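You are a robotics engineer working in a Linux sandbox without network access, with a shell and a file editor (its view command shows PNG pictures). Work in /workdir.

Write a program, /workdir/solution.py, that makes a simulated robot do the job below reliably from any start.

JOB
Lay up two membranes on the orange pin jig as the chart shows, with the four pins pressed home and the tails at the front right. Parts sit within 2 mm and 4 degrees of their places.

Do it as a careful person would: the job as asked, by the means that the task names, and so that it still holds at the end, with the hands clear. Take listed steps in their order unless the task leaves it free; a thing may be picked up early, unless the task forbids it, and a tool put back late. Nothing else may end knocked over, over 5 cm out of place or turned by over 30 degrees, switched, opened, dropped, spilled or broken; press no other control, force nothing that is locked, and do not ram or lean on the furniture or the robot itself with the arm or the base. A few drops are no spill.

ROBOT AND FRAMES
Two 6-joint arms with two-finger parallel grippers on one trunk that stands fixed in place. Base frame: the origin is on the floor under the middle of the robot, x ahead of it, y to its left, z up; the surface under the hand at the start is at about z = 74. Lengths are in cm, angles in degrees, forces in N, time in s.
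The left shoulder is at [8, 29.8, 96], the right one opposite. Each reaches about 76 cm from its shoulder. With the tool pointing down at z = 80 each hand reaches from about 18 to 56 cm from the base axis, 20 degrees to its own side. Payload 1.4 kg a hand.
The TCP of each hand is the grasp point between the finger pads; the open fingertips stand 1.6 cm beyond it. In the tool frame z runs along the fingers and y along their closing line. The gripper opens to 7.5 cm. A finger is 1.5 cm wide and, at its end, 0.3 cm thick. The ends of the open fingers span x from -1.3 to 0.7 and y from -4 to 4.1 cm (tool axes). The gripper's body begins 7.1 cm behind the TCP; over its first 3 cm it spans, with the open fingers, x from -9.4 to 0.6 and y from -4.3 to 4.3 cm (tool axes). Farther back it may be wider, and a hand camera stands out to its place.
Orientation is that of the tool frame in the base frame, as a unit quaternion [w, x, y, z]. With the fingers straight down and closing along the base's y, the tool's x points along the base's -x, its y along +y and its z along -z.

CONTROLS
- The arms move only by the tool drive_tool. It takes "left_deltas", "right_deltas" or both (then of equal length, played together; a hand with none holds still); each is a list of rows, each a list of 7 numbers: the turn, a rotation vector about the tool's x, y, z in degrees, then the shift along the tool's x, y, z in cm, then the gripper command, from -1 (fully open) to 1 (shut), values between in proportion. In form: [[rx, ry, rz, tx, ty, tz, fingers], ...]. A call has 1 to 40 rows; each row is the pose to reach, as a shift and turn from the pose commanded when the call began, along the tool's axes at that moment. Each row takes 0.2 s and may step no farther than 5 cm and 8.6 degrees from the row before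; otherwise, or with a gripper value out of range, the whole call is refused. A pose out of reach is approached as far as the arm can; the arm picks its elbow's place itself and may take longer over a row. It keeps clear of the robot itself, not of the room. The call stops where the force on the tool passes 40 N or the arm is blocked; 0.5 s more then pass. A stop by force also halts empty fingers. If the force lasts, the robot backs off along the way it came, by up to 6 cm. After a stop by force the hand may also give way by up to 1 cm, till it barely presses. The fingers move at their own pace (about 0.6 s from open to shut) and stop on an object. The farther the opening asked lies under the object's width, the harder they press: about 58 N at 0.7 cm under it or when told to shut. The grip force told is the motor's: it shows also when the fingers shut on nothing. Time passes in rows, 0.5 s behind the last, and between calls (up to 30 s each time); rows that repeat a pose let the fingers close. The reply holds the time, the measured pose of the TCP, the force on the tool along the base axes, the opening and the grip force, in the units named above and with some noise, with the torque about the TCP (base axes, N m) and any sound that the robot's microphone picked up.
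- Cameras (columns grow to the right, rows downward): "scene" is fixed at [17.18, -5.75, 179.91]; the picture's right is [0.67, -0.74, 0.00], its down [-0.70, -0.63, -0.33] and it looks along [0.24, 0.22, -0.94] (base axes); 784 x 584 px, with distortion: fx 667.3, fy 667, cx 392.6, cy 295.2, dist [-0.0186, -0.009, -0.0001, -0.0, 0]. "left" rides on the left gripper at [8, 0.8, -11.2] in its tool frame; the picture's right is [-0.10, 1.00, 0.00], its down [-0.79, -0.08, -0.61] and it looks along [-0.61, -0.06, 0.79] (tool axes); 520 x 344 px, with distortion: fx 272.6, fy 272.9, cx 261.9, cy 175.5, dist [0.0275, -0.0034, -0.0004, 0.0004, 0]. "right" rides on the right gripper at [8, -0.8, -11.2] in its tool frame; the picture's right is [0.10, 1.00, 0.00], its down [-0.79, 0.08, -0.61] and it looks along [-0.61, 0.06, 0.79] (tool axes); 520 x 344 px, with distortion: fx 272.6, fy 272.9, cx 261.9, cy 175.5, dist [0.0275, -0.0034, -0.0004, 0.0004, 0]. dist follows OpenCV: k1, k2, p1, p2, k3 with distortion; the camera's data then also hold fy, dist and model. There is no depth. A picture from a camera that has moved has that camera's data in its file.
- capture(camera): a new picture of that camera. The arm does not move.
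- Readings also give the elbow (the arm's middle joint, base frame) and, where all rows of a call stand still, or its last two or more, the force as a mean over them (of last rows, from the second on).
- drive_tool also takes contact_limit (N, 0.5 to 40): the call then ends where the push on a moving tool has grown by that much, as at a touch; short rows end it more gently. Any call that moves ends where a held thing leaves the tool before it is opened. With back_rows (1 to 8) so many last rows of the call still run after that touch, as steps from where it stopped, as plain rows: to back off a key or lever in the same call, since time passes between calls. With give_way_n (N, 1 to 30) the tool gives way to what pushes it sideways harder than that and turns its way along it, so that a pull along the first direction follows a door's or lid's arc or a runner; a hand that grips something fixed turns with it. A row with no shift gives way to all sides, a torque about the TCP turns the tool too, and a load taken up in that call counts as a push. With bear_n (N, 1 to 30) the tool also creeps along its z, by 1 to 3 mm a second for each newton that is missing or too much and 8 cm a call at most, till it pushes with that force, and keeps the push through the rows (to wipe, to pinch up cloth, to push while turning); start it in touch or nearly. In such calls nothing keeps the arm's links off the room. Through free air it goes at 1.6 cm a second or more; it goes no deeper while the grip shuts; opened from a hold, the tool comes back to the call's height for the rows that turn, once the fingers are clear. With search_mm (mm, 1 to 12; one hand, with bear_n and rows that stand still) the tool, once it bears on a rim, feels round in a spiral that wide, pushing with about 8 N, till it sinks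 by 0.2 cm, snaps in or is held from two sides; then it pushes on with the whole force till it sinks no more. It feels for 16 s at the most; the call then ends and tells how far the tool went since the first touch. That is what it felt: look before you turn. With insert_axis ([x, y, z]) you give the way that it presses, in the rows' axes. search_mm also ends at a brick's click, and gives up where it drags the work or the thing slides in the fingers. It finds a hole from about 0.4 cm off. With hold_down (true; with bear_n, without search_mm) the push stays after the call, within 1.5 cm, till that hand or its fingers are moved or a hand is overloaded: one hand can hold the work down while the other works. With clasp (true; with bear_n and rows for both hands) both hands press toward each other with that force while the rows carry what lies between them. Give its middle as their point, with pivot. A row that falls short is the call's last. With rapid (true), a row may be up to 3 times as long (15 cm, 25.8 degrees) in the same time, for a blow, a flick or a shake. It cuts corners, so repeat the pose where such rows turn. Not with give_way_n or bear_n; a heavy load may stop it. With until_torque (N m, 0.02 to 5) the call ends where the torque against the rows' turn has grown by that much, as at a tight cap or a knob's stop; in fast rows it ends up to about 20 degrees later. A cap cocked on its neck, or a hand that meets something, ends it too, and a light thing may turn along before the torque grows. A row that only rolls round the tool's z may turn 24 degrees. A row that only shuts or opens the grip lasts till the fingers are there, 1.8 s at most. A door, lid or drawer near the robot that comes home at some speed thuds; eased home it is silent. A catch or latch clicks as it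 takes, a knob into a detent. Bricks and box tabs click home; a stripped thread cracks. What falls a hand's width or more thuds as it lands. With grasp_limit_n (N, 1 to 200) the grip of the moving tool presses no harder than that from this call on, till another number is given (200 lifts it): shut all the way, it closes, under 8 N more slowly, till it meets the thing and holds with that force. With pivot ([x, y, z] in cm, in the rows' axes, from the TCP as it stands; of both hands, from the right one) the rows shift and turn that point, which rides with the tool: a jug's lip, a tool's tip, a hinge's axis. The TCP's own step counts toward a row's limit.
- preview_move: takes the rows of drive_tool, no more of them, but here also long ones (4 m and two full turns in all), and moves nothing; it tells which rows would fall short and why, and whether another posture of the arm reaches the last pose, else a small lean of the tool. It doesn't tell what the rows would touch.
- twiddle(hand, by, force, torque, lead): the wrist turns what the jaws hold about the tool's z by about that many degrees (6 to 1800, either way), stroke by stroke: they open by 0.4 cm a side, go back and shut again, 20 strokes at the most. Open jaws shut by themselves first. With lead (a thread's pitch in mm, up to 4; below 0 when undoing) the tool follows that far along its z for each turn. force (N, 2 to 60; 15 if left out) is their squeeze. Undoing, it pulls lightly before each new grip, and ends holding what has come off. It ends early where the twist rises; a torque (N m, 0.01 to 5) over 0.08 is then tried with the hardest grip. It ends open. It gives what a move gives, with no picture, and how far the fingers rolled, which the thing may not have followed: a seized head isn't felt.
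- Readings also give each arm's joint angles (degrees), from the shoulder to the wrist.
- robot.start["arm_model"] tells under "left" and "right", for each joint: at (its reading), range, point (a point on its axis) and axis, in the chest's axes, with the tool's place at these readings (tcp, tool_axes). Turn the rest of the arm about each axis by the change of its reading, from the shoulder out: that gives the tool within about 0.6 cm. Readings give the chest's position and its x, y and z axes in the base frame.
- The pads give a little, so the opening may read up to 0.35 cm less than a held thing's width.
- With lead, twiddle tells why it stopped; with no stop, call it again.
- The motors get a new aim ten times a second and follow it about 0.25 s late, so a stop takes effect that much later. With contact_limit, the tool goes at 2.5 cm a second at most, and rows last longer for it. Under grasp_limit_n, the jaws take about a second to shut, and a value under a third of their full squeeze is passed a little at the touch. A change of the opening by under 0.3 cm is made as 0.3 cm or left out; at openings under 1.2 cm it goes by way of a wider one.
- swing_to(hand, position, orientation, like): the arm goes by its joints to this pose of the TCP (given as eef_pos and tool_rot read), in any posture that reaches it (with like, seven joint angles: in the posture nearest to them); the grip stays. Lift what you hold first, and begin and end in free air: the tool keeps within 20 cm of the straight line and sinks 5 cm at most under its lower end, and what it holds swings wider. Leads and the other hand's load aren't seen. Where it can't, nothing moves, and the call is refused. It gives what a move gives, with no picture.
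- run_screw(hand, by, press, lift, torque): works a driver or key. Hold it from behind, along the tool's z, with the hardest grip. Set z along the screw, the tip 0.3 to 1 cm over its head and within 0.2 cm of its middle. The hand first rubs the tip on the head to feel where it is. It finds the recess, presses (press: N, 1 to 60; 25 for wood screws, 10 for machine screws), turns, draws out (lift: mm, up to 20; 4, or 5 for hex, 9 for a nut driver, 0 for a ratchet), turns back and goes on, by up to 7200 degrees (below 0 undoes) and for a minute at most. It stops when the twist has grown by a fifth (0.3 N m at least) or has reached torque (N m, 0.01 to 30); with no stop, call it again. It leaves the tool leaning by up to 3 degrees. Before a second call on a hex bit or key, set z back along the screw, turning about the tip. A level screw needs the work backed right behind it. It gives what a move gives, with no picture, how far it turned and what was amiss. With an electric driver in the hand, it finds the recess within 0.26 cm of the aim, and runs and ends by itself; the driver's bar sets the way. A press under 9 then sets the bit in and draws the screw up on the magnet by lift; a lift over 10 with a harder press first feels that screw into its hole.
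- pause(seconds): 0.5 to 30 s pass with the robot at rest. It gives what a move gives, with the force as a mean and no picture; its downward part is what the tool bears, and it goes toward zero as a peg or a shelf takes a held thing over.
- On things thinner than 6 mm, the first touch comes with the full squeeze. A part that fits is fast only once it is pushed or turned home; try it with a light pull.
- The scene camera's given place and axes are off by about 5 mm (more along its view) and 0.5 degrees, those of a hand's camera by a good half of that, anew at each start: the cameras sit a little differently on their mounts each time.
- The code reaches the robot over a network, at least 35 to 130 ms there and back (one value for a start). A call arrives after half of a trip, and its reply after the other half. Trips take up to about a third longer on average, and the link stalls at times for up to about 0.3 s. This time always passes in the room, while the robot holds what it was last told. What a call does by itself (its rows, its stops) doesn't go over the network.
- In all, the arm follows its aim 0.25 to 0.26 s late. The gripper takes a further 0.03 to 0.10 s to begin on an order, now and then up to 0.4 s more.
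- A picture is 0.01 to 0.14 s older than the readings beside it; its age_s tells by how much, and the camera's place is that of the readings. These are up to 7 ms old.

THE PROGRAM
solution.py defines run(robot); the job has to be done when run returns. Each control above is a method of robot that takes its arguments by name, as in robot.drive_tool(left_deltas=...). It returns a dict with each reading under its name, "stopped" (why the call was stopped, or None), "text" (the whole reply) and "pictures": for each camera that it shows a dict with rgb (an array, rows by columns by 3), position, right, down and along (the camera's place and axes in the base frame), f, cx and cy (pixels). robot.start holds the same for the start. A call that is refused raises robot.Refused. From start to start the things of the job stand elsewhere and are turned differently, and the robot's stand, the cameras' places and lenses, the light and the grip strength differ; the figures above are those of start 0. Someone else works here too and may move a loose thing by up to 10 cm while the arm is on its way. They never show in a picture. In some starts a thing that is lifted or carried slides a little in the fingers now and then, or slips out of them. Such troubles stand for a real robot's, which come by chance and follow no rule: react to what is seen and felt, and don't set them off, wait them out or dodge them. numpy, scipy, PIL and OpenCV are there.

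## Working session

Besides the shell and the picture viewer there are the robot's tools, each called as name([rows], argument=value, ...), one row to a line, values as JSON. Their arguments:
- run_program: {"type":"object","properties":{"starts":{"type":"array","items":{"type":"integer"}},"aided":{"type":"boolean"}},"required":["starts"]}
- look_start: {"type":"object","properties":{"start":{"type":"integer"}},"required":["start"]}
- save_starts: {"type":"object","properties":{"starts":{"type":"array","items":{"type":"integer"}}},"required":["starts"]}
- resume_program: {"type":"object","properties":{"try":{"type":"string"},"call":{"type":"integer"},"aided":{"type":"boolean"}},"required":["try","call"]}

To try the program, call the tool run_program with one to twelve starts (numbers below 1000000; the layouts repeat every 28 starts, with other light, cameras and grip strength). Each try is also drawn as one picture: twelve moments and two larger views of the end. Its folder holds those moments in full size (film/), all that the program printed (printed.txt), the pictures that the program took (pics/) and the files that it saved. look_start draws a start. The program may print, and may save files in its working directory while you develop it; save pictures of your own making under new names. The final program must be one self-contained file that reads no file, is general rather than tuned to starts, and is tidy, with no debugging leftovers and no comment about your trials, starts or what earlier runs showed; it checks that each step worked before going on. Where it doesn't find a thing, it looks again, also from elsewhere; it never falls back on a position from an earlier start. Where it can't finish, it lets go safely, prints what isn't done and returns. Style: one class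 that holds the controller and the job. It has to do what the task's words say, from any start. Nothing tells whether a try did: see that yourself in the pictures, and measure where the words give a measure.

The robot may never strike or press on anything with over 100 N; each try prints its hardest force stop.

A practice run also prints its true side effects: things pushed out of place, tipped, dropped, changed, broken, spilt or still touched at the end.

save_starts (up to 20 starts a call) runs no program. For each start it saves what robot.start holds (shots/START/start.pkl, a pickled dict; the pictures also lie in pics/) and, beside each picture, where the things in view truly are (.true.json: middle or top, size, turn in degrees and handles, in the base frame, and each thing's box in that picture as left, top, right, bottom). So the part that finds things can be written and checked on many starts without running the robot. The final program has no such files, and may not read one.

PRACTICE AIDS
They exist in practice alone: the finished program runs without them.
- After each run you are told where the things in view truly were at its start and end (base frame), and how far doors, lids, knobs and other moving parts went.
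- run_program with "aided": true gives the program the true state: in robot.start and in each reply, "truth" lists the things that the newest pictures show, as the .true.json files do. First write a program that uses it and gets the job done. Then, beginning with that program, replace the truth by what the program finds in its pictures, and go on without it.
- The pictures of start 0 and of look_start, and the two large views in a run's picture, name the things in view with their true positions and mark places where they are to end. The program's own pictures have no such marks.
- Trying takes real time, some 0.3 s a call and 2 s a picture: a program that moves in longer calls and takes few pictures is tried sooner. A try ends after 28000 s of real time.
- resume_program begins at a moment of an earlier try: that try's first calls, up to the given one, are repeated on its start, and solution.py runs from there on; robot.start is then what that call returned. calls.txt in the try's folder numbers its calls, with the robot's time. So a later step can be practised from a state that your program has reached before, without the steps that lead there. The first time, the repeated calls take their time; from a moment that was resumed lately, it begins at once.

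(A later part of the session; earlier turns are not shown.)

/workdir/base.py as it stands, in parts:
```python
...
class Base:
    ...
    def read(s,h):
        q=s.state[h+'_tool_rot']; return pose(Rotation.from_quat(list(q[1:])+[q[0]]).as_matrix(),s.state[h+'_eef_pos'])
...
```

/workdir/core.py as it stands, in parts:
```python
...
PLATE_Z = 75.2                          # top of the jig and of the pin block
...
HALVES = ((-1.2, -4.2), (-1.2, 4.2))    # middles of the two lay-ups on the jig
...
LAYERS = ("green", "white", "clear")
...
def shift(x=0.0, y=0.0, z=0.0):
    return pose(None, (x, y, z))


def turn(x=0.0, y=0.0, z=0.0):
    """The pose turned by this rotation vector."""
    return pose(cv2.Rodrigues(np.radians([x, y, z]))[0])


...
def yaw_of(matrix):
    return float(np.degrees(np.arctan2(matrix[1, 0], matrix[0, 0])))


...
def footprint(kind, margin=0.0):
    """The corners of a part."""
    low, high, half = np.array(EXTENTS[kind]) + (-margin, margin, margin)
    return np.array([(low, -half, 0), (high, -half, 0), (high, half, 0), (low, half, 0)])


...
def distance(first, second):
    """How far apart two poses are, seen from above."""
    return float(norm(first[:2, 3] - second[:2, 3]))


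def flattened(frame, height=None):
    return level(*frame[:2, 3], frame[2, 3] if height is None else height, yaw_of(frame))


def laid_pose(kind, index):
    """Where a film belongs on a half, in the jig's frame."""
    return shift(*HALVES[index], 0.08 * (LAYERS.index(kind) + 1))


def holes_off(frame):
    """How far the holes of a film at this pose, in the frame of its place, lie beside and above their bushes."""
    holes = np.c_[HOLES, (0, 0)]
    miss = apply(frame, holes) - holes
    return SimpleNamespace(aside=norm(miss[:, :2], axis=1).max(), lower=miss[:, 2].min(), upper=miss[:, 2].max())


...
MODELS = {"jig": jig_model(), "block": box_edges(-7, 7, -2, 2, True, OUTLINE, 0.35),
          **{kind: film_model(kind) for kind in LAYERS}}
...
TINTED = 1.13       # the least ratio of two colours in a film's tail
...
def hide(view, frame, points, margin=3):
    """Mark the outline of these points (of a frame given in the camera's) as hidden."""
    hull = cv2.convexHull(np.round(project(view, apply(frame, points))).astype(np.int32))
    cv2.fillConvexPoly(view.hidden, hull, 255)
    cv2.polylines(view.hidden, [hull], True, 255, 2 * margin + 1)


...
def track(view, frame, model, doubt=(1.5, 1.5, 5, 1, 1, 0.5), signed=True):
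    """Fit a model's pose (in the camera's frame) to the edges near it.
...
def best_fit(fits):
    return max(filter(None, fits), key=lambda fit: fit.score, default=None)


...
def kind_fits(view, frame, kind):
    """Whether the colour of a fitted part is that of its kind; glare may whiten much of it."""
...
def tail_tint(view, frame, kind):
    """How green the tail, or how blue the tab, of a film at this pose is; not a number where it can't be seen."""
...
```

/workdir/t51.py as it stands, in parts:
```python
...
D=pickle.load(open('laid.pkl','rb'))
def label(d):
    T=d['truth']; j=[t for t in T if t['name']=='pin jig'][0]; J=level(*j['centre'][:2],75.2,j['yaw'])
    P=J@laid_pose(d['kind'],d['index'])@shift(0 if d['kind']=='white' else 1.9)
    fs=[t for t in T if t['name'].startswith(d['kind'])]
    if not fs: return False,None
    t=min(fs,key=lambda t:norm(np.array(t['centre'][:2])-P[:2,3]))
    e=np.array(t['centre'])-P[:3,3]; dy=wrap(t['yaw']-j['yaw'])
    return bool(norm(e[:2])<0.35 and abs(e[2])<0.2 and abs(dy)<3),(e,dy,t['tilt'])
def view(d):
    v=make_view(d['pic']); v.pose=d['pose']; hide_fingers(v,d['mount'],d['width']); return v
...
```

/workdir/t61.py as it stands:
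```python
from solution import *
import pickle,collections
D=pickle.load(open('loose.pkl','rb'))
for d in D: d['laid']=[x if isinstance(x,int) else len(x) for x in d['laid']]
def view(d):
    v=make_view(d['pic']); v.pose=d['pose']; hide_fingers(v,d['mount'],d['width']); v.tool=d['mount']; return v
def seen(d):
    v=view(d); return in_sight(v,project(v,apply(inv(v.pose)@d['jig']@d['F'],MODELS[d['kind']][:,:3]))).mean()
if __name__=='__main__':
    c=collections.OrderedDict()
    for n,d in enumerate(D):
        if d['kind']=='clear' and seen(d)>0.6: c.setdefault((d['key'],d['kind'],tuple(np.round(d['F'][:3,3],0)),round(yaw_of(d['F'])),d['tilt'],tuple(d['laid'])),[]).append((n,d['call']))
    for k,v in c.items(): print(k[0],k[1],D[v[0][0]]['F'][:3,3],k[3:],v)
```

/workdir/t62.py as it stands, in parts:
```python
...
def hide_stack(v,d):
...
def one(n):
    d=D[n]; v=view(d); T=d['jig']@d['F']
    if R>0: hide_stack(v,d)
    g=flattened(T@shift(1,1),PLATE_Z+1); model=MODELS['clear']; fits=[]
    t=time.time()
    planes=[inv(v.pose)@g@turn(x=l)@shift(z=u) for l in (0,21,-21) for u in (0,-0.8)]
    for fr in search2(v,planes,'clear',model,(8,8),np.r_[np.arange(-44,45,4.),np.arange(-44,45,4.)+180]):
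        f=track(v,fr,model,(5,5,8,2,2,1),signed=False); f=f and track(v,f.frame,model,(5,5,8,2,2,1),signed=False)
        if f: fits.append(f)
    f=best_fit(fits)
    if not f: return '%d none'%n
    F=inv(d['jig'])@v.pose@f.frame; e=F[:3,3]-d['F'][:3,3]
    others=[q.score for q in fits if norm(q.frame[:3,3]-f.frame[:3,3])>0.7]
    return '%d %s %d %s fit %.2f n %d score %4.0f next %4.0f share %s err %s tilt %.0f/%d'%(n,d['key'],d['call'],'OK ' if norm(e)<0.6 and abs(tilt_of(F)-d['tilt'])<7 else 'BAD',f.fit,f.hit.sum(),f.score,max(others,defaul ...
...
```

```bash
cd /workdir && python3 t62.py 0.02 0; python3 t62.py 0.03 0.5;  python3 t62.py 0.012 0.5; python3 t62.py 0.02 0.42; sed 's/search2(v,planes/search(v,planes/' t62.py > t63.py; python3 t63.py 0.02 0.5 v | grep -E "BAD|^[0-9]+ [0-9]+$" | cut -c1-120
```

```text
39 65
46 65
47 65
46 65
407 45_27 304 BAD fit 0.46 n 57 score  -51 next  -69 share [0.7  0.36 0.14] err [1.79 0.69 0.69] tilt 24/22
408 45_27 307 BAD fit 0.80 n 98 score   67 next  -54 share [0.85 0.86 0.57] err [-0.82 -0.92  1.07] tilt 17/22
409 45_27 311 BAD fit 0.46 n 75 score  -46 next  -56 share [0.76 0.27 0.38] err [ 0.29 -0.51  1.43] tilt 21/22
410 45_27 313 BAD fit 0.43 n 70 score  -53 next  -54 share [0.59 0.31 0.38] err [-1.02  4.05 -1.22] tilt 28/22
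411 45_27 315 BAD fit 0.45 n 57 score  -42 next  -49 share [0.56 0.36 0.2 ] err [-0.58  4.44 -2.61] tilt 20/22
412 45_27 317 BAD fit 0.34 n 51 score  -78 next  -81 share [0.41 0.21 0.59] err [-3.02  4.44 -2.95] tilt 17/22
413 45_27 319 BAD fit 0.38 n 51 score  -55 next  -74 share [0.4  0.3  0.69] err [-0.46  0.85 -0.23] tilt 11/22
416 45_27 331 BAD fit 0.72 n 68 score   39 next   23 share [0.98 0.   0.86] err [-0.98 -0.03  0.11] tilt 35/23
427 45_27 378 BAD fit 0.58 n 95 score  -20 next  -65 share [0.85 0.38 0.19] err [-2.25 -0.79  1.22] tilt 14/23
642 50_10 260 BAD fit 0.42 n 62 score  -43 next  -77 share [0.55 0.18 0.68] err [-0.56  5.18 -2.61] tilt 23/21
643 50_10 262 BAD fit 0.43 n 60 score  -33 next  -86 share [0.55 0.15 0.88] err [-0.08  2.43  0.29] tilt 3/21
644 50_10 264 BAD fit 0.32 n 40 score  -69 next  -80 share [0.77 0.09 0.  ] err [-0.29  4.   -1.09] tilt 25/21
645 50_10 268 BAD fit 0.46 n 57 score  -32 next  -39 share [0.76 0.21 0.56] err [5.71 0.22 1.12] tilt 16/21
646 50_10 270 BAD fit 0.63 n 89 score   14 next  -38 share [0.75 0.56 0.42] err [-0.11 -0.63  1.17] tilt 23/21
647 50_10 273 BAD fit 0.61 n 57 score   15 next    1 share [0.91 0.4  1.  ] err [-0.62 -0.27 -0.3 ] tilt 30/21
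648 50_10 275 BAD fit 0.53 n 67 score  -12 next  -18 share [0.8  0.21 0.54] err [-0.05  0.06 -0.03] tilt 4/21
649 50_10 278 BAD fit 0.54 n 82 score  -15 next  -37 share [0.79 0.38 0.3 ] err [ 0.03 -6.5  -3.28] tilt 5/21
650 50_10 280 BAD fit 0.78 n 114 score   92 next   -9 share [0.92 0.61 0.92] err [-1.31 -0.5  -0.44] tilt 23/21
659 50_19 280 BAD fit 0.52 n 66 score  -17 next  -79 share [0.75 0.38 0.36] err [3.33 1.05 0.78] tilt 26/21
660 50_19 282 BAD fit 0.40 n 59 score  -64 next  -68 share [0.75 0.18 0.4 ] err [4.   0.35 1.85] tilt 21/21
661 50_19 284 BAD fit 0.37 n 57 score  -75 next  -87 share [0.53 0.12 0.46] err [ 8.72  4.29 -1.36] tilt 24/21
662 50_19 287 BAD fit 0.54 n 47 score  -11 next  -48 share [0.6  0.52 0.25] err [ 1.03  1.18 -1.47] tilt 2/21
664 50_19 291 BAD fit 0.39 n 61 score  -72 next  -86 share [0.73 0.22 0.27] err [4.11 0.84 1.11] tilt 24/21
665 50_19 293 BAD fit 0.46 n 85 score  -65 next  -80 share [0.46 0.53 0.23] err [5.4  1.51 0.94] tilt 20/21
666 50_19 295 BAD fit 0.42 n 65 score  -62 next  -73 share [0.71 0.29 0.27] err [4.13 0.94 0.74] tilt 20/21
669 50_19 303 BAD fit 0.40 n 61 score  -67 next  -77 share [0.71 0.23 0.21] err [4.1  0.67 1.38] tilt 25/21
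670 50_19 305 BAD fit 0.38 n 53 score  -72 next  -77 share [0.52 0.15 0.38] err [ 7.36  4.78 -2.26] tilt 23/21
671 50_19 309 BAD fit 0.78 n 75 score   46 next   30 share [0.82 0.8  0.5 ] err [ 2.69  2.46 -0.21] tilt 2/21
672 50_19 311 BAD fit 0.43 n 43 score  -33 next  -33 share [0.74 0.15 0.5 ] err [ 2.92  2.24 -0.5 ] tilt 10/21
674 50_19 316 BAD fit 0.94 n 132 score  141 next   36 share [1.   0.89 1.  ] err [-0.02 -0.52  0.4 ] tilt 20/21
676 50_19 321 BAD fit 0.76 n 139 score   88 next    9 share [0.93 0.69 0.68] err [-0.55 -1.16  0.31] tilt 18/21
721 50_27 413 BAD fit 0.90 n 175 score  165 next   75 share [0.93 0.88 0.94] err [-0.4  -0.62 -0.24] tilt 16/16
722 50_27 415 BAD fit 0.90 n 181 score  179 next  -59 share [0.95 0.85 0.96] err [-0.32 -0.55 -0.36] tilt 17/16
725 50_27 421 BAD fit 0.92 n 173 score  170 next   76 share [0.87 0.93 1.  ] err [-0.15 -0.62 -0.26] tilt 17/16
736 50_27 482 BAD fit 0.48 n 77 score  -35 next  -38 share [0.59 0.34 0.48] err [-0.17 -2.63  0.97] tilt 25/21
762 50_6 323 BAD fit 0.82 n 137 score   91 next   83 share [0.79 0.87 0.3 ] err [ 2.06 -0.33  0.17] tilt 6/7
29 65
```

```bash
cd /workdir && time python3 t50.py | head -1; cat > t64.py <<'EOF'
import sys; sys.argv=['','0.02','0.5']
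src=open('t62.py').read().split('def one(n)')[0]; exec(src)
import t51
def one(n):
    d=t51.D[n]; v=t51.view(d); ok,e=t51.label(d); kind='clear'; model=MODELS[kind]
    d['laid']=[x if isinstance(x,int) else len(x) for x in d['laid']]
    P=d['jig']@laid_pose(kind,d['index']); place=inv(v.pose)@P
    flat=track(v,place,model,(3,3,2,.5,.5,.5),signed=False); tint=flat and tail_tint(v,flat.frame,kind)
    hide_stack(v,d); fits=[]
    for k in (0,1):
        if d['laid'][k]==3: hide(v,inv(v.pose)@d['jig']@laid_pose(kind,k),footprint(kind))
    g=flattened(P,PLATE_Z+1)
    planes=[inv(v.pose)@g@turn(x=l)@shift(z=u) for l in (0,21,-21) for u in (0,-0.8)]
    for fr in search2(v,planes,'clear',model,(4,4),np.arange(-20,21,4.)):
        f=track(v,fr,model,(5,5,8,2,2,1),signed=False); f=f and track(v,f.frame,model,(5,5,8,2,2,1),signed=False)
        if f: fits.append(f)
    f=best_fit(fits)
    o=f and holes_off(inv(place)@f.frame)
    return '%d %s %d %s flat %.2f %4.0f tint %.2f | '%(n,d['key'],d['call'],ok,flat.fit,flat.score,tint)+('fit %.2f n %d score %4.0f off %s'%(f.fit,f.hit.sum(),f.score,np.array(list(vars(o).values()))) if f else '-')
with Pool(2) as p: print('\n'.join(p.map(one,[n for n,d in enumerate(t51.D) if d['kind']=='clear'])))
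EOF
python3 t64.py
```

```text
333
5 27_19 290 True flat 0.76  120 tint 1.42 | fit 0.38 n 54 score  -56 off [0.62 0.74 2.04]
6 27_19 314 True flat 0.69   73 tint 1.62 | fit 0.41 n 37 score  -45 off [ 4.33 -0.55  0.01]
11 27_21 352 True flat 0.68   67 tint 1.57 | fit 0.87 n 13 score    9 off [ 0.08 -0.12  0.05]
12 27_21 380 True flat 0.88  194 tint 1.63 | fit 0.38 n 60 score  -69 off [ 4.02 -0.26  0.43]
17 27_6 458 True flat 0.77  124 tint nan | fit 0.42 n 49 score  -47 off [3.76 1.53 1.55]
18 27_6 498 True flat 0.71   93 tint 1.68 | fit 0.36 n 43 score  -64 off [2.55 0.78 1.44]
24 30_13 285 True flat 0.78  127 tint nan | fit 0.37 n 45 score  -72 off [ 4.77 -2.16  0.11]
25 30_13 313 True flat 0.66   48 tint 1.73 | fit 0.29 n 14 score  -32 off [ 0.63 -0.02  0.95]
30 30_17 247 True flat 0.79  135 tint 1.57 | fit 0.40 n 49 score  -51 off [ 2.02 -0.48  1.9 ]
31 30_17 277 True flat 0.72   89 tint 1.70 | fit 1.00 n 16 score   17 off [0.21 0.05 0.55]
36 30_18 269 True flat 0.89  184 tint nan | fit 0.44 n 49 score  -34 off [0.63 0.82 2.09]
37 30_18 301 True flat 0.69   84 tint 1.65 | fit 0.27 n 26 score  -66 off [0.21 0.49 0.63]
42 30_2 320 True flat 0.72   74 tint nan | fit 0.34 n 55 score  -95 off [ 3.39 -2.24 -1.13]
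43 30_2 353 True flat 0.85  167 tint 1.47 | fit 0.44 n 43 score  -38 off [3.08 0.46 3.07]
48 30_20 274 True flat 0.77  114 tint 1.59 | fit 0.36 n 54 score  -82 off [4.03 0.68 0.77]
49 30_20 304 True flat 0.80  142 tint 1.59 | fit 0.33 n 43 score  -81 off [3.59 2.13 4.14]
54 30_3 285 True flat 0.74  108 tint 1.65 | fit 0.34 n 30 score  -49 off [1.69 0.76 3.77]
55 30_3 309 True flat 0.77  114 tint nan | fit 0.36 n 42 score  -65 off [3.91 0.21 1.07]
60 31_1 277 True flat 0.72   78 tint 1.62 | fit 0.48 n 61 score  -35 off [2.69 0.84 1.07]
61 31_1 303 True flat 0.86  163 tint 1.40 | fit 0.52 n 30 score   -7 off [0.23 1.03 1.06]
66 31_16 264 True flat 0.64   41 tint nan | fit 0.24 n 18 score  -59 off [ 0.91 -1.45  0.77]
67 31_16 290 True flat 0.73  101 tint 1.43 | fit 0.39 n 49 score  -53 off [1.06 0.97 2.49]
72 31_2 613 True flat 0.76  116 tint 1.54 | fit 0.42 n 45 score  -51 off [2.63 1.12 1.27]
73 31_2 643 True flat 0.72   92 tint nan | fit 0.49 n 35 score   -9 off [0.89 0.21 1.15]
78 31_22 261 True flat 0.82  151 tint 1.52 | fit 0.38 n 40 score  -41 off [ 1.38 -0.26  0.98]
79 31_22 295 True flat 0.78  116 tint 1.64 | fit 0.34 n 41 score  -79 off [2.17 0.28 0.8 ]
84 31_23 232 True flat 0.67   73 tint 1.60 | fit 0.45 n 50 score  -32 off [0.88 0.73 2.39]
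85 31_23 255 True flat 0.71   61 tint 1.73 | fit 0.48 n 21 score  -11 off [0.69 0.66 2.  ]
90 31_24 247 True flat 0.73   96 tint 1.51 | fit 0.37 n 32 score  -38 off [0.44 1.55 1.8 ]
91 31_24 271 True flat 0.72  100 tint nan | fit 0.34 n 44 score  -76 off [2.76 0.03 0.5 ]
96 32_26 424 True flat 0.81  142 tint 1.52 | fit 0.39 n 42 score  -53 off [1.48 2.68 3.22]
97 32_26 447 True flat 0.61   30 tint nan | fit 0.41 n 48 score  -55 off [3.04 1.79 2.16]
105 32_8 291 True flat 0.59   16 tint nan | fit 0.37 n 38 score  -45 off [ 2.45 -0.92  0.19]
106 32_8 336 True flat 0.80  146 tint 1.44 | fit 0.34 n 43 score  -71 off [0.96 2.68 2.91]
113 41_10 329 True flat 0.69   76 tint 1.53 | fit 0.37 n 51 score  -63 off [0.93 0.42 2.34]
114 41_10 348 True flat 0.78  133 tint 1.73 | fit 0.29 n 17 score  -40 off [0.08 0.29 0.66]
119 41_15 295 True flat 0.76  107 tint 1.71 | fit 0.40 n 46 score  -58 off [ 3.7  -0.06  1.54]
120 41_15 314 True flat 0.84  165 tint nan | fit 0.34 n 31 score  -51 off [0.57 1.44 1.64]
130 41_27 584 True flat 0.84  165 tint 1.68 | fit 0.44 n 49 score  -45 off [3.51 1.7  3.2 ]
131 41_27 631 True flat 0.70   53 tint 1.84 | fit 0.54 n 22 score   -2 off [0.36 0.87 0.89]
139 41_8 314 True flat 0.69   59 tint nan | fit 0.38 n 46 score  -55 off [2.54 0.85 0.92]
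140 41_8 356 True flat 0.72   96 tint 1.43 | fit 0.35 n 43 score  -87 off [3.31 1.59 2.88]
145 42_12 264 True flat 0.78  133 tint 1.54 | fit 0.35 n 43 score  -58 off [ 1.65 -0.58  1.35]
146 42_12 288 True flat 0.67   60 tint 1.76 | fit 0.86 n 12 score   10 off [0.18 0.13 0.64]
151 42_15 285 True flat 0.78  136 tint 1.50 | fit 0.36 n 40 score  -57 off [0.73 1.71 2.28]
152 42_15 307 True flat 0.73   79 tint nan | fit 0.36 n 47 score  -70 off [2.68 0.39 0.94]
157 42_2 681 True flat 0.72   81 tint 1.61 | fit 0.36 n 43 score  -74 off [1.99 0.37 0.56]
158 42_2 703 True flat 0.80  146 tint 1.44 | fit 0.50 n 43 score  -14 off [0.5  1.05 1.64]
163 42_21 385 True flat 0.69   76 tint 1.58 | fit 0.45 n 17 score  -11 off [0.11 0.17 0.8 ]
164 42_21 417 True flat 0.82  162 tint 1.64 | fit 0.35 n 39 score  -66 off [ 4.25 -4.08 -1.82]
194 42_27 261 True flat 0.72  100 tint 1.67 | fit 0.37 n 51 score  -76 off [0.73 0.58 2.33]
195 42_27 289 True flat 0.81  144 tint 1.67 | fit 0.32 n 33 score  -76 off [2.32 0.85 1.06]
200 43_25 443 True flat 0.78  127 tint 1.48 | fit 0.40 n 56 score  -72 off [ 3.44 -2.14  0.97]
201 43_25 469 True flat 0.75  101 tint 1.68 | fit 1.00 n 13 score   13 off [0.15 0.02 0.26]
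206 43_30 533 True flat 0.79  114 tint 1.55 | fit 0.38 n 46 score  -63 off [2.69 0.97 1.  ]
207 43_30 557 True flat 0.73  105 tint 1.49 | fit 0.40 n 45 score  -41 off [ 1.3  -0.14  1.33]
212 43_53 455 True flat 0.76  119 tint nan | fit 0.41 n 43 score  -45 off [1.69 2.48 3.49]
213 43_53 481 True flat 0.67   62 tint 1.67 | fit 0.35 n 44 score  -76 off [2.54 0.75 1.06]
221 45_21 357 True flat 0.65   57 tint 1.58 | fit 0.31 n 39 score  -70 off [3.72 2.05 2.39]
222 45_21 402 True flat 0.70   46 tint 1.70 | fit 0.39 n 14 score  -16 off [0.29 0.27 0.51]
227 45_27 304 False flat 0.65   50 tint 1.12 | fit 0.94 n 128 score  130 off [1.29 1.34 1.37]
228 45_27 307 False flat 0.80  116 tint 1.62 | fit 0.98 n 110 score  112 off [1.28 1.33 1.43]
229 45_27 328 False flat 0.64   36 tint 1.09 | fit 0.95 n 146 score  149 off [1.08 1.49 1.56]
230 45_27 331 False flat 0.75   93 tint 1.68 | fit 0.94 n 85 score   81 off [0.96 1.46 1.57]
231 45_27 378 True flat 0.68   42 tint 1.85 | fit 0.79 n 15 score   10 off [0.36 0.4  0.48]
236 45_3 358 True flat 0.89  194 tint 1.74 | fit 0.39 n 26 score  -24 off [0.27 0.84 0.92]
237 45_3 401 True flat 0.63   39 tint nan | fit 0.34 n 53 score  -97 off [3.29 1.54 2.2 ]
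242 45_53 574 False flat 0.97  162 tint 0.67 | fit 0.34 n 18 score  -32 off [ 2.19 -1.26  0.88]
243 45_53 577 False flat 0.64   31 tint 0.71 | fit 0.37 n 45 score  -71 off [2.46 0.94 1.51]
244 45_53 593 False flat 0.79   92 tint 0.69 | fit 0.36 n 17 score  -23 off [ 2.13 -2.15  0.01]
245 45_53 596 False flat 0.67   50 tint 0.72 | fit 0.36 n 47 score  -77 off [4.03 0.54 0.72]
246 45_53 633 False flat 0.94  131 tint 0.67 | fit 0.40 n 22 score  -27 off [2.24 0.19 2.11]
247 45_53 636 False flat 0.65   47 tint 0.70 | fit 0.37 n 46 score  -75 off [ 2.02 -1.14  0.8 ]
248 45_53 652 False flat 0.85  103 tint 0.68 | fit 0.36 n 21 score  -28 off [0.87 1.24 2.41]
249 45_53 655 False flat 0.65   41 tint 0.71 | fit 0.33 n 46 score  -86 off [ 4.24 -0.74  0.43]
250 45_53 673 False flat 0.76  123 tint 0.72 | fit 0.49 n 60 score  -32 off [ 2.26 -0.81  0.29]
251 45_53 676 False flat 0.71   90 tint 0.76 | fit 0.46 n 34 score  -24 off [0.15 0.87 1.22]
252 45_53 694 False flat 0.76  120 tint 0.73 | fit 0.46 n 53 score  -32 off [1.48 0.16 0.61]
253 45_53 697 False flat 0.68   64 tint 0.76 | fit 0.46 n 47 score  -19 off [1.26 0.44 1.07]
254 45_53 727 False flat 0.77  113 tint 0.78 | fit 0.47 n 63 score  -35 off [1.44 0.34 0.81]
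255 45_53 730 False flat 0.72   82 tint 0.77 | fit 0.52 n 36 score   -6 off [0.58 0.51 1.54]
256 45_53 748 False flat 0.78  137 tint 0.74 | fit 0.43 n 56 score  -48 off [1.51 0.22 0.76]
257 45_53 751 False flat 0.67   57 tint 0.76 | fit 0.47 n 33 score  -15 off [1.11 0.89 2.17]
258 45_53 781 False flat 0.74  107 tint 0.76 | fit 0.51 n 56 score  -18 off [1.63 0.   0.45]
259 45_53 784 False flat 0.72   90 tint 0.77 | fit 0.42 n 33 score  -32 off [0.69 1.31 1.66]
260 45_53 802 False flat 0.76  120 tint 0.76 | fit 0.46 n 52 score  -33 off [ 1.95 -0.44  0.31]
261 45_53 805 False flat 0.70   86 tint 0.76 | fit 0.39 n 37 score  -40 off [2.64 0.74 3.55]
262 45_53 835 False flat 0.75  116 tint 0.73 | fit 0.47 n 55 score  -30 off [ 1.7  -0.08  0.55]
263 45_53 838 False flat 0.68   64 tint 0.76 | fit 0.41 n 37 score  -40 off [2.01 0.44 1.67]
269 49_1 269 True flat 0.78  126 tint 1.60 | fit 0.40 n 57 score  -69 off [ 2.45 -1.04 -0.1 ]
270 49_1 295 True flat 0.81  101 tint 1.48 | fit 0.56 n 27 score   -2 off [0.66 0.84 1.25]
275 49_4 248 True flat 0.69   70 tint 1.63 | fit 0.41 n 62 score  -50 off [0.26 1.26 1.53]
276 49_4 271 True flat 0.83  155 tint 1.64 | fit 0.40 n 71 score  -88 off [ 4.06 -1.94  2.1 ]
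281 49_5 242 True flat 0.76  114 tint 1.65 | fit 0.36 n 43 score  -61 off [0.96 1.43 2.59]
282 49_5 268 True flat 0.69   70 tint 1.55 | fit 0.31 n 26 score  -59 off [0.67 1.   1.66]
287 49_7 290 True flat 0.68   69 tint 1.63 | fit 0.79 n 15 score    6 off [0.55 0.31 0.62]
288 49_7 314 True flat 0.74   96 tint 1.61 | fit 0.41 n 54 score  -74 off [ 2.   -0.09  0.46]
293 49_8 234 True flat 0.73   96 tint 1.54 | fit 0.37 n 58 score  -73 off [ 3.61 -0.29 -0.07]
294 49_8 258 True flat 0.72   85 tint 1.46 | fit 0.35 n 28 score  -42 off [0.37 1.11 1.59]
299 49_9 275 True flat 0.70   77 tint 1.59 | fit 0.33 n 37 score  -62 off [1.02 0.16 1.54]
300 49_9 297 True flat 0.77  114 tint 1.59 | fit 0.43 n 54 score  -67 off [2.05 0.36 0.48]
305 50_10 254 False flat 0.75  105 tint 0.99 | fit 0.92 n 133 score  131 off [1.59 1.29 1.3 ]
306 50_10 257 False flat 0.62   37 tint 1.55 | fit 0.98 n 81 score   83 off [1.49 0.98 1.14]
311 50_19 274 False flat 0.66   61 tint 0.72 | fit 0.99 n 152 score  176 off [3.56 1.25 1.28]
312 50_19 277 False flat 0.78  102 tint 0.74 | fit 0.96 n 120 score  138 off [3.55 1.31 1.32]
313 50_19 295 False flat 0.67   63 tint 0.72 | fit 0.98 n 156 score  179 off [3.57 1.23 1.28]
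314 50_19 298 False flat 0.77  102 tint 0.73 | fit 0.95 n 120 score  137 off [3.54 1.35 1.43]
319 50_27 461 True flat 0.84  165 tint 1.71 | fit 0.39 n 48 score  -45 off [0.86 1.16 2.53]
320 50_27 482 False flat 0.69   49 tint 1.35 | fit 0.99 n 98 score  106 off [1.54 1.08 1.24]
331 50_6 345 True flat 0.77  119 tint 1.66 | fit 0.39 n 48 score  -60 off [1.19 1.36 2.98]
332 50_6 369 True flat 0.75  107 tint 1.55 | fit 0.47 n 82 score  -54 off [4.12 0.99 1.04]
real	0m34.610s
user	0m32.256s
sys	0m1.690s
```

```bash
cd /workdir && cat > t65.py <<'EOF'
from t51 import *
import t61
def test(v,P,kind):
    place=inv(v.pose)@P
    flat=track(v,place,MODELS[kind],(3,3,2,.5,.5,.5),signed=False)
    if not flat: return False,''
    o=holes_off(inv(place)@flat.frame); tint=tail_tint(v,flat.frame,kind)
    return bool(flat.fit>.5 and o.aside<.55 and o.upper<.9 and kind_fits(v,flat.frame,kind) and not tint<=TINTED),'fit %.2f score %.0f %s kind %s tint %.2f'%(flat.fit,flat.score,np.array(list(vars(o).values())),kind_fits(v,flat.frame,kind),tint),flat.fit,o
F=[]
for n,d in enumerate(D):
    if d['kind']=='clear': continue
    ok,e=label(d); r=test(view(d),d['jig']@laid_pose(d['kind'],d['index']),d['kind'])
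    if ok: F.append((r[2],r[3].aside,r[3].upper))
    if not ok or not r[0]: print(n,d['key'],d['call'],d['kind'],'truth',ok,e,'says',r[:2])
print(np.percentile(F,[0,2,50,98,100],axis=0))
print('loose set')
for n,d in enumerate(t61.D):
    if d['kind']=='clear' or t61.seen(d)<0.5: continue
    for k in (0,1):
        if d['laid'][k]==LAYERS.index(d['kind']) and distance(d['F'],shift(*HALVES[k]))<4:
            r=test(t61.view(d),d['jig']@laid_pose(d['kind'],k),d['kind'])
            if r[0] or (len(r)>2 and r[2]>0.5): print(n,d['key'],d['call'],d['kind'],(inv(shift(*HALVES[k]))@d['F'])[:3,3],round(yaw_of(d['F'])),d['tilt'],r[:2])
EOF
python3 t65.py
```

```text
107 41_10 154 green truth False (array([-1.5 ,  3.2 , -0.08]), 6.0, 0) says (False, 'fit 0.42 score -83 [0.55 0.5  0.72] kind True tint 0.96')
108 41_10 157 green truth False (array([-1.5 ,  3.2 , -0.08]), 6.0, 0) says (False, 'fit 0.38 score -99 [ 0.25 -0.17  0.03] kind True tint 0.96')
122 41_27 304 green truth False (array([-0.01,  3.73,  0.22]), -180.0, 179) says (False, 'fit 0.92 score 204 [ 0.07 -0.09  0.28] kind True tint 0.98')
124 41_27 481 white truth False (array([ 0.52, -0.07,  0.94]), -4.0, 7) says (False, 'fit 0.31 score -149 [0.19 0.18 0.43] kind True tint inf')
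125 41_27 484 white truth False (array([ 0.52, -0.07,  0.94]), -4.0, 7) says (False, 'fit 0.31 score -104 [ 0.24 -0.34  0.15] kind True tint inf')
127 41_27 530 white truth False (array([ 0.02, -0.03,  0.84]), -1.0, 18) says (False, 'fit 0.94 score 138 [0.2  1.12 1.33] kind True tint inf')
128 41_27 533 white truth False (array([ 0.02, -0.03,  0.84]), -1.0, 18) says (False, 'fit 0.36 score -134 [0.32 0.33 0.43] kind True tint inf')
133 41_8 136 green truth False (array([-0.1 ,  0.  ,  1.02]), 1.0, 18) says (False, 'fit 0.99 score 194 [0.43 1.12 1.72] kind True tint nan')
134 41_8 139 green truth False (array([-0.1 ,  0.  ,  1.02]), 1.0, 18) says (False, 'fit 0.98 score 166 [0.39 1.17 1.6 ] kind True tint 2.10')
166 42_25 495 green truth False (array([-0.06, -0.03,  0.82]), -1.0, 5) says (False, 'fit 0.96 score 227 [0.08 0.04 1.  ] kind True tint 1.41')
167 42_25 498 green truth False (array([-0.06, -0.03,  0.82]), -1.0, 5) says (False, 'fit 0.96 score 199 [0.06 0.11 1.11] kind True tint 1.22')
168 42_25 526 green truth False (array([0.04, 0.07, 0.82]), 0.0, 5) says (False, 'fit 0.96 score 201 [0.07 0.09 1.1 ] kind True tint 1.24')
169 42_25 529 green truth False (array([0.04, 0.07, 0.82]), 0.0, 5) says (False, 'fit 0.94 score 220 [0.09 0.06 1.  ] kind True tint 1.43')
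170 42_25 556 green truth False (array([ 0.  , -0.1 ,  0.82]), 1.0, 5) says (False, 'fit 0.97 score 206 [0.08 0.1  1.1 ] kind True tint 1.25')
171 42_25 559 green truth False (array([ 0.  , -0.1 ,  0.82]), 1.0, 5) says (False, 'fit 0.95 score 223 [0.05 0.07 1.11] kind True tint nan')
172 42_25 586 green truth False (array([-0.1 ,  0.  ,  0.82]), 0.0, 5) says (False, 'fit 0.96 score 199 [0.07 0.05 1.12] kind True tint 1.25')
173 42_25 589 green truth False (array([-0.1 ,  0.  ,  0.82]), 0.0, 5) says (False, 'fit 0.96 score 229 [0.05 0.07 1.1 ] kind True tint 1.42')
174 42_25 616 green truth False (array([0.  , 0.  , 0.82]), 0.0, 5) says (False, 'fit 0.92 score 184 [0.12 0.09 0.99] kind True tint 1.25')
175 42_25 619 green truth False (array([0.  , 0.  , 0.82]), 0.0, 5) says (False, 'fit 0.95 score 229 [0.1  0.03 1.  ] kind True tint 1.43')
176 42_25 648 green truth False (array([ 0.  , -0.1 ,  0.82]), 0.0, 5) says (False, 'fit 0.48 score -48 [ 0.32 -0.21  0.14] kind True tint 1.13')
177 42_25 651 green truth False (array([ 0.  , -0.1 ,  0.82]), 0.0, 5) says (False, 'fit 0.94 score 222 [0.06 0.07 1.15] kind True tint 1.41')
178 42_25 678 green truth False (array([-0.1 ,  0.  ,  0.82]), 0.0, 5) says (False, 'fit 0.55 score -23 [ 0.28 -0.15  0.44] kind True tint 1.11')
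179 42_25 681 green truth False (array([-0.1 ,  0.  ,  0.82]), 0.0, 5) says (False, 'fit 0.94 score 213 [0.07 0.07 1.12] kind True tint 1.42')
180 42_25 708 green truth False (array([-0.1 ,  0.  ,  0.82]), 0.0, 5) says (False, 'fit 0.49 score -54 [ 0.27 -0.17  0.31] kind True tint 1.12')
181 42_25 711 green truth False (array([-0.1 ,  0.  ,  0.82]), 0.0, 5) says (False, 'fit 0.93 score 204 [0.04 0.06 1.09] kind True tint 1.42')
182 42_25 738 green truth False (array([0.  , 0.  , 0.82]), 0.0, 5) says (False, 'fit 0.48 score -58 [ 0.33 -0.24 -0.01] kind True tint 1.13')
183 42_25 741 green truth False (array([0.  , 0.  , 0.82]), 0.0, 5) says (False, 'fit 0.93 score 208 [0.07 0.08 1.13] kind True tint 1.42')
184 42_25 768 green truth False (array([ 0.  , -0.1 ,  0.82]), 0.0, 5) says (False, 'fit 0.42 score -91 [ 0.37 -0.26  0.02] kind True tint 1.21')
185 42_25 771 green truth False (array([ 0.  , -0.1 ,  0.82]), 0.0, 5) says (False, 'fit 0.94 score 220 [0.06 0.07 1.09] kind True tint 1.42')
186 42_25 798 green truth False (array([0.  , 0.  , 0.82]), 0.0, 5) says (False, 'fit 0.96 score 202 [0.11 0.05 1.11] kind True tint 1.29')
187 42_25 801 green truth False (array([0.  , 0.  , 0.82]), 0.0, 5) says (False, 'fit 0.94 score 218 [0.04 0.05 1.06] kind True tint 1.43')
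188 42_25 828 green truth False (array([-0.1 ,  0.  ,  0.82]), 0.0, 5) says (True, 'fit 0.52 score -34 [ 0.23 -0.02  0.65] kind True tint 1.29')
189 42_25 831 green truth False (array([-0.1 ,  0.  ,  0.82]), 0.0, 5) says (False, 'fit 0.93 score 205 [0.04 0.08 1.12] kind True tint 1.42')
321 50_6 135 green truth False (array([-0.8 ,  2.7 ,  1.02]), 2.0, 23) says (False, 'fit 0.45 score -79 [ 0.02 -0.19 -0.06] kind True tint 1.15')
322 50_6 138 green truth False (array([-0.8 ,  2.7 ,  1.02]), 2.0, 23) says (False, 'fit 0.39 score -100 [ 0.26 -0.33 -0.2 ] kind True tint 1.11')
323 50_6 156 green truth False (array([-0.7 ,  2.7 ,  1.02]), 2.0, 23) says (False, 'fit 0.44 score -84 [ 0.08 -0.18 -0.04] kind True tint 1.05')
324 50_6 159 green truth False (array([-0.7 ,  2.7 ,  1.02]), 2.0, 23) says (False, 'fit 0.44 score -66 [ 0.72 -0.84 -0.58] kind True tint 1.16')
325 50_6 177 green truth False (array([-1.  ,  2.7 ,  0.92]), 2.0, 21) says (True, 'fit 0.53 score -22 [ 0.35 -0.37 -0.01] kind True tint 1.24')
326 50_6 180 green truth False (array([-1.  ,  2.7 ,  0.92]), 2.0, 21) says (False, 'fit 0.46 score -60 [ 0.32 -0.43 -0.4 ] kind True tint 0.98')
[[ 0.81  0.02 -0.2 ]
 [ 0.86  0.02 -0.17]
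 [ 0.93  0.08 -0.03]
 [ 0.97  0.21  0.24]
 [ 0.97  0.25  0.48]]
loose set
0 29_12 26 green [-0.3  1.   0. ] 0 0 (False, 'fit 0.56 score -14 [0.37 0.06 1.09] kind True tint 1.67')
1 29_12 28 green [-0.3  1.   0. ] 0 0 (True, 'fit 0.51 score -35 [ 0.4  -0.49 -0.28] kind True tint 1.29')
3 29_12 32 green [-0.3  1.   0. ] 0 0 (True, 'fit 0.55 score -8 [ 0.45 -0.37 -0.37] kind True tint 1.19')
4 29_12 34 green [-0.3  1.   0. ] 0 0 (True, 'fit 0.62 score 19 [ 0.38 -0.64 -0.21] kind True tint 1.21')
5 29_12 46 green [-0.1  1.1  0. ] 0 0 (False, 'fit 0.59 score -5 [0.04 0.01 0.23] kind True tint 1.12')
8 29_12 52 green [-0.1  1.1  0. ] 0 0 (True, 'fit 0.59 score -5 [ 0.37 -0.35 -0.22] kind True tint 1.18')
9 29_12 54 green [-0.1  1.1  0. ] 0 0 (True, 'fit 0.60 score 1 [ 0.3  -0.56 -0.41] kind True tint 1.15')
10 29_12 66 green [-0.3  1.3  0. ] 0 0 (False, 'fit 0.58 score -7 [0.32 0.03 1.06] kind True tint 0.95')
18 29_12 92 green [-0.2  1.1  0. ] 0 0 (True, 'fit 0.56 score -11 [ 0.45 -0.35 -0.31] kind True tint 1.18')
20 29_12 106 green [-0.2  1.3  0. ] 0 0 (False, 'fit 0.52 score -40 [0.11 0.   0.6 ] kind True tint 1.01')
25 29_12 126 green [-0.2  1.2  0. ] 0 0 (True, 'fit 0.55 score -26 [0.14 0.07 0.69] kind True tint 1.21')
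32 29_12 150 green [-0.4  1.1  0. ] 0 0 (True, 'fit 0.60 score -1 [ 0.14 -0.22  0.18] kind True tint nan')
33 29_12 152 green [-0.4  1.1  0. ] 0 0 (True, 'fit 0.71 score 47 [ 0.1  -0.04  0.08] kind True tint nan')
34 29_12 154 green [-0.5  1.1  0. ] 0 0 (True, 'fit 0.71 score 52 [ 0.34 -0.18  0.1 ] kind True tint nan')
38 29_12 172 green [-0.4  0.9  0. ] 0 0 (True, 'fit 0.54 score -17 [ 0.4  -0.69 -0.12] kind True tint 1.20')
39 29_12 174 green [-0.4  0.9  0. ] 0 0 (True, 'fit 0.56 score -6 [ 0.37 -0.75 -0.22] kind True tint 1.20')
43 29_12 192 green [-0.2  1.   0. ] 0 0 (True, 'fit 0.51 score -33 [ 0.42 -0.36 -0.11] kind True tint 1.18')
44 29_12 194 green [-0.2  1.   0. ] 0 0 (True, 'fit 0.58 score -7 [ 0.33 -0.42 -0.33] kind True tint 1.16')
352 41_27 530 white [0.03 0.02 1.  ] -1 18 (False, 'fit 0.94 score 138 [0.2  1.12 1.33] kind True tint inf')
362 41_27 542 white [0.03 0.02 1.  ] -1 18 (False, 'fit 0.97 score 198 [0.51 0.94 1.1 ] kind True tint inf')
389 41_8 136 green [ 0.   -0.13  1.1 ] 1 18 (False, 'fit 0.99 score 194 [0.43 1.12 1.72] kind True tint nan')
390 41_8 139 green [ 0.   -0.13  1.1 ] 1 18 (False, 'fit 0.98 score 166 [0.39 1.17 1.6 ] kind True tint 2.10')
391 41_8 142 green [ 0.   -0.13  1.1 ] 1 18 (False, 'fit 0.98 score 225 [0.63 1.14 1.67] kind True tint nan')
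568 47_6 62 green [ 0.32 -0.29  0.  ] -1 0 (True, 'fit 0.79 score 130 [ 0.25 -0.46 -0.33] kind True tint 1.53')
750 50_6 175 green [-2.7  -1.07  1.  ] 2 21 (False, 'fit 0.59 score -8 [ 0.23 -0.7   0.1 ] kind True tint 1.01')
751 50_6 177 green [-2.7  -1.07  1.  ] 2 21 (True, 'fit 0.53 score -22 [ 0.35 -0.37 -0.01] kind True tint 1.24')
753 50_6 183 green [-2.7  -1.07  1.  ] 2 21 (False, 'fit 0.64 score 33 [ 0.3  -0.79  0.21] kind True tint 0.95')
754 50_6 186 green [-2.7  -1.07  1.  ] 2 21 (True, 'fit 0.53 score -19 [ 0.32 -0.    0.14] kind True tint 1.39')
755 50_6 188 green [-2.7  -1.07  1.  ] 2 21 (True, 'fit 0.62 score 17 [ 0.15 -0.13 -0.03] kind True tint 1.81')
756 50_6 190 green [-2.7  -1.07  1.  ] 2 21 (True, 'fit 0.55 score -19 [ 0.24 -0.09  0.03] kind True tint nan')
```

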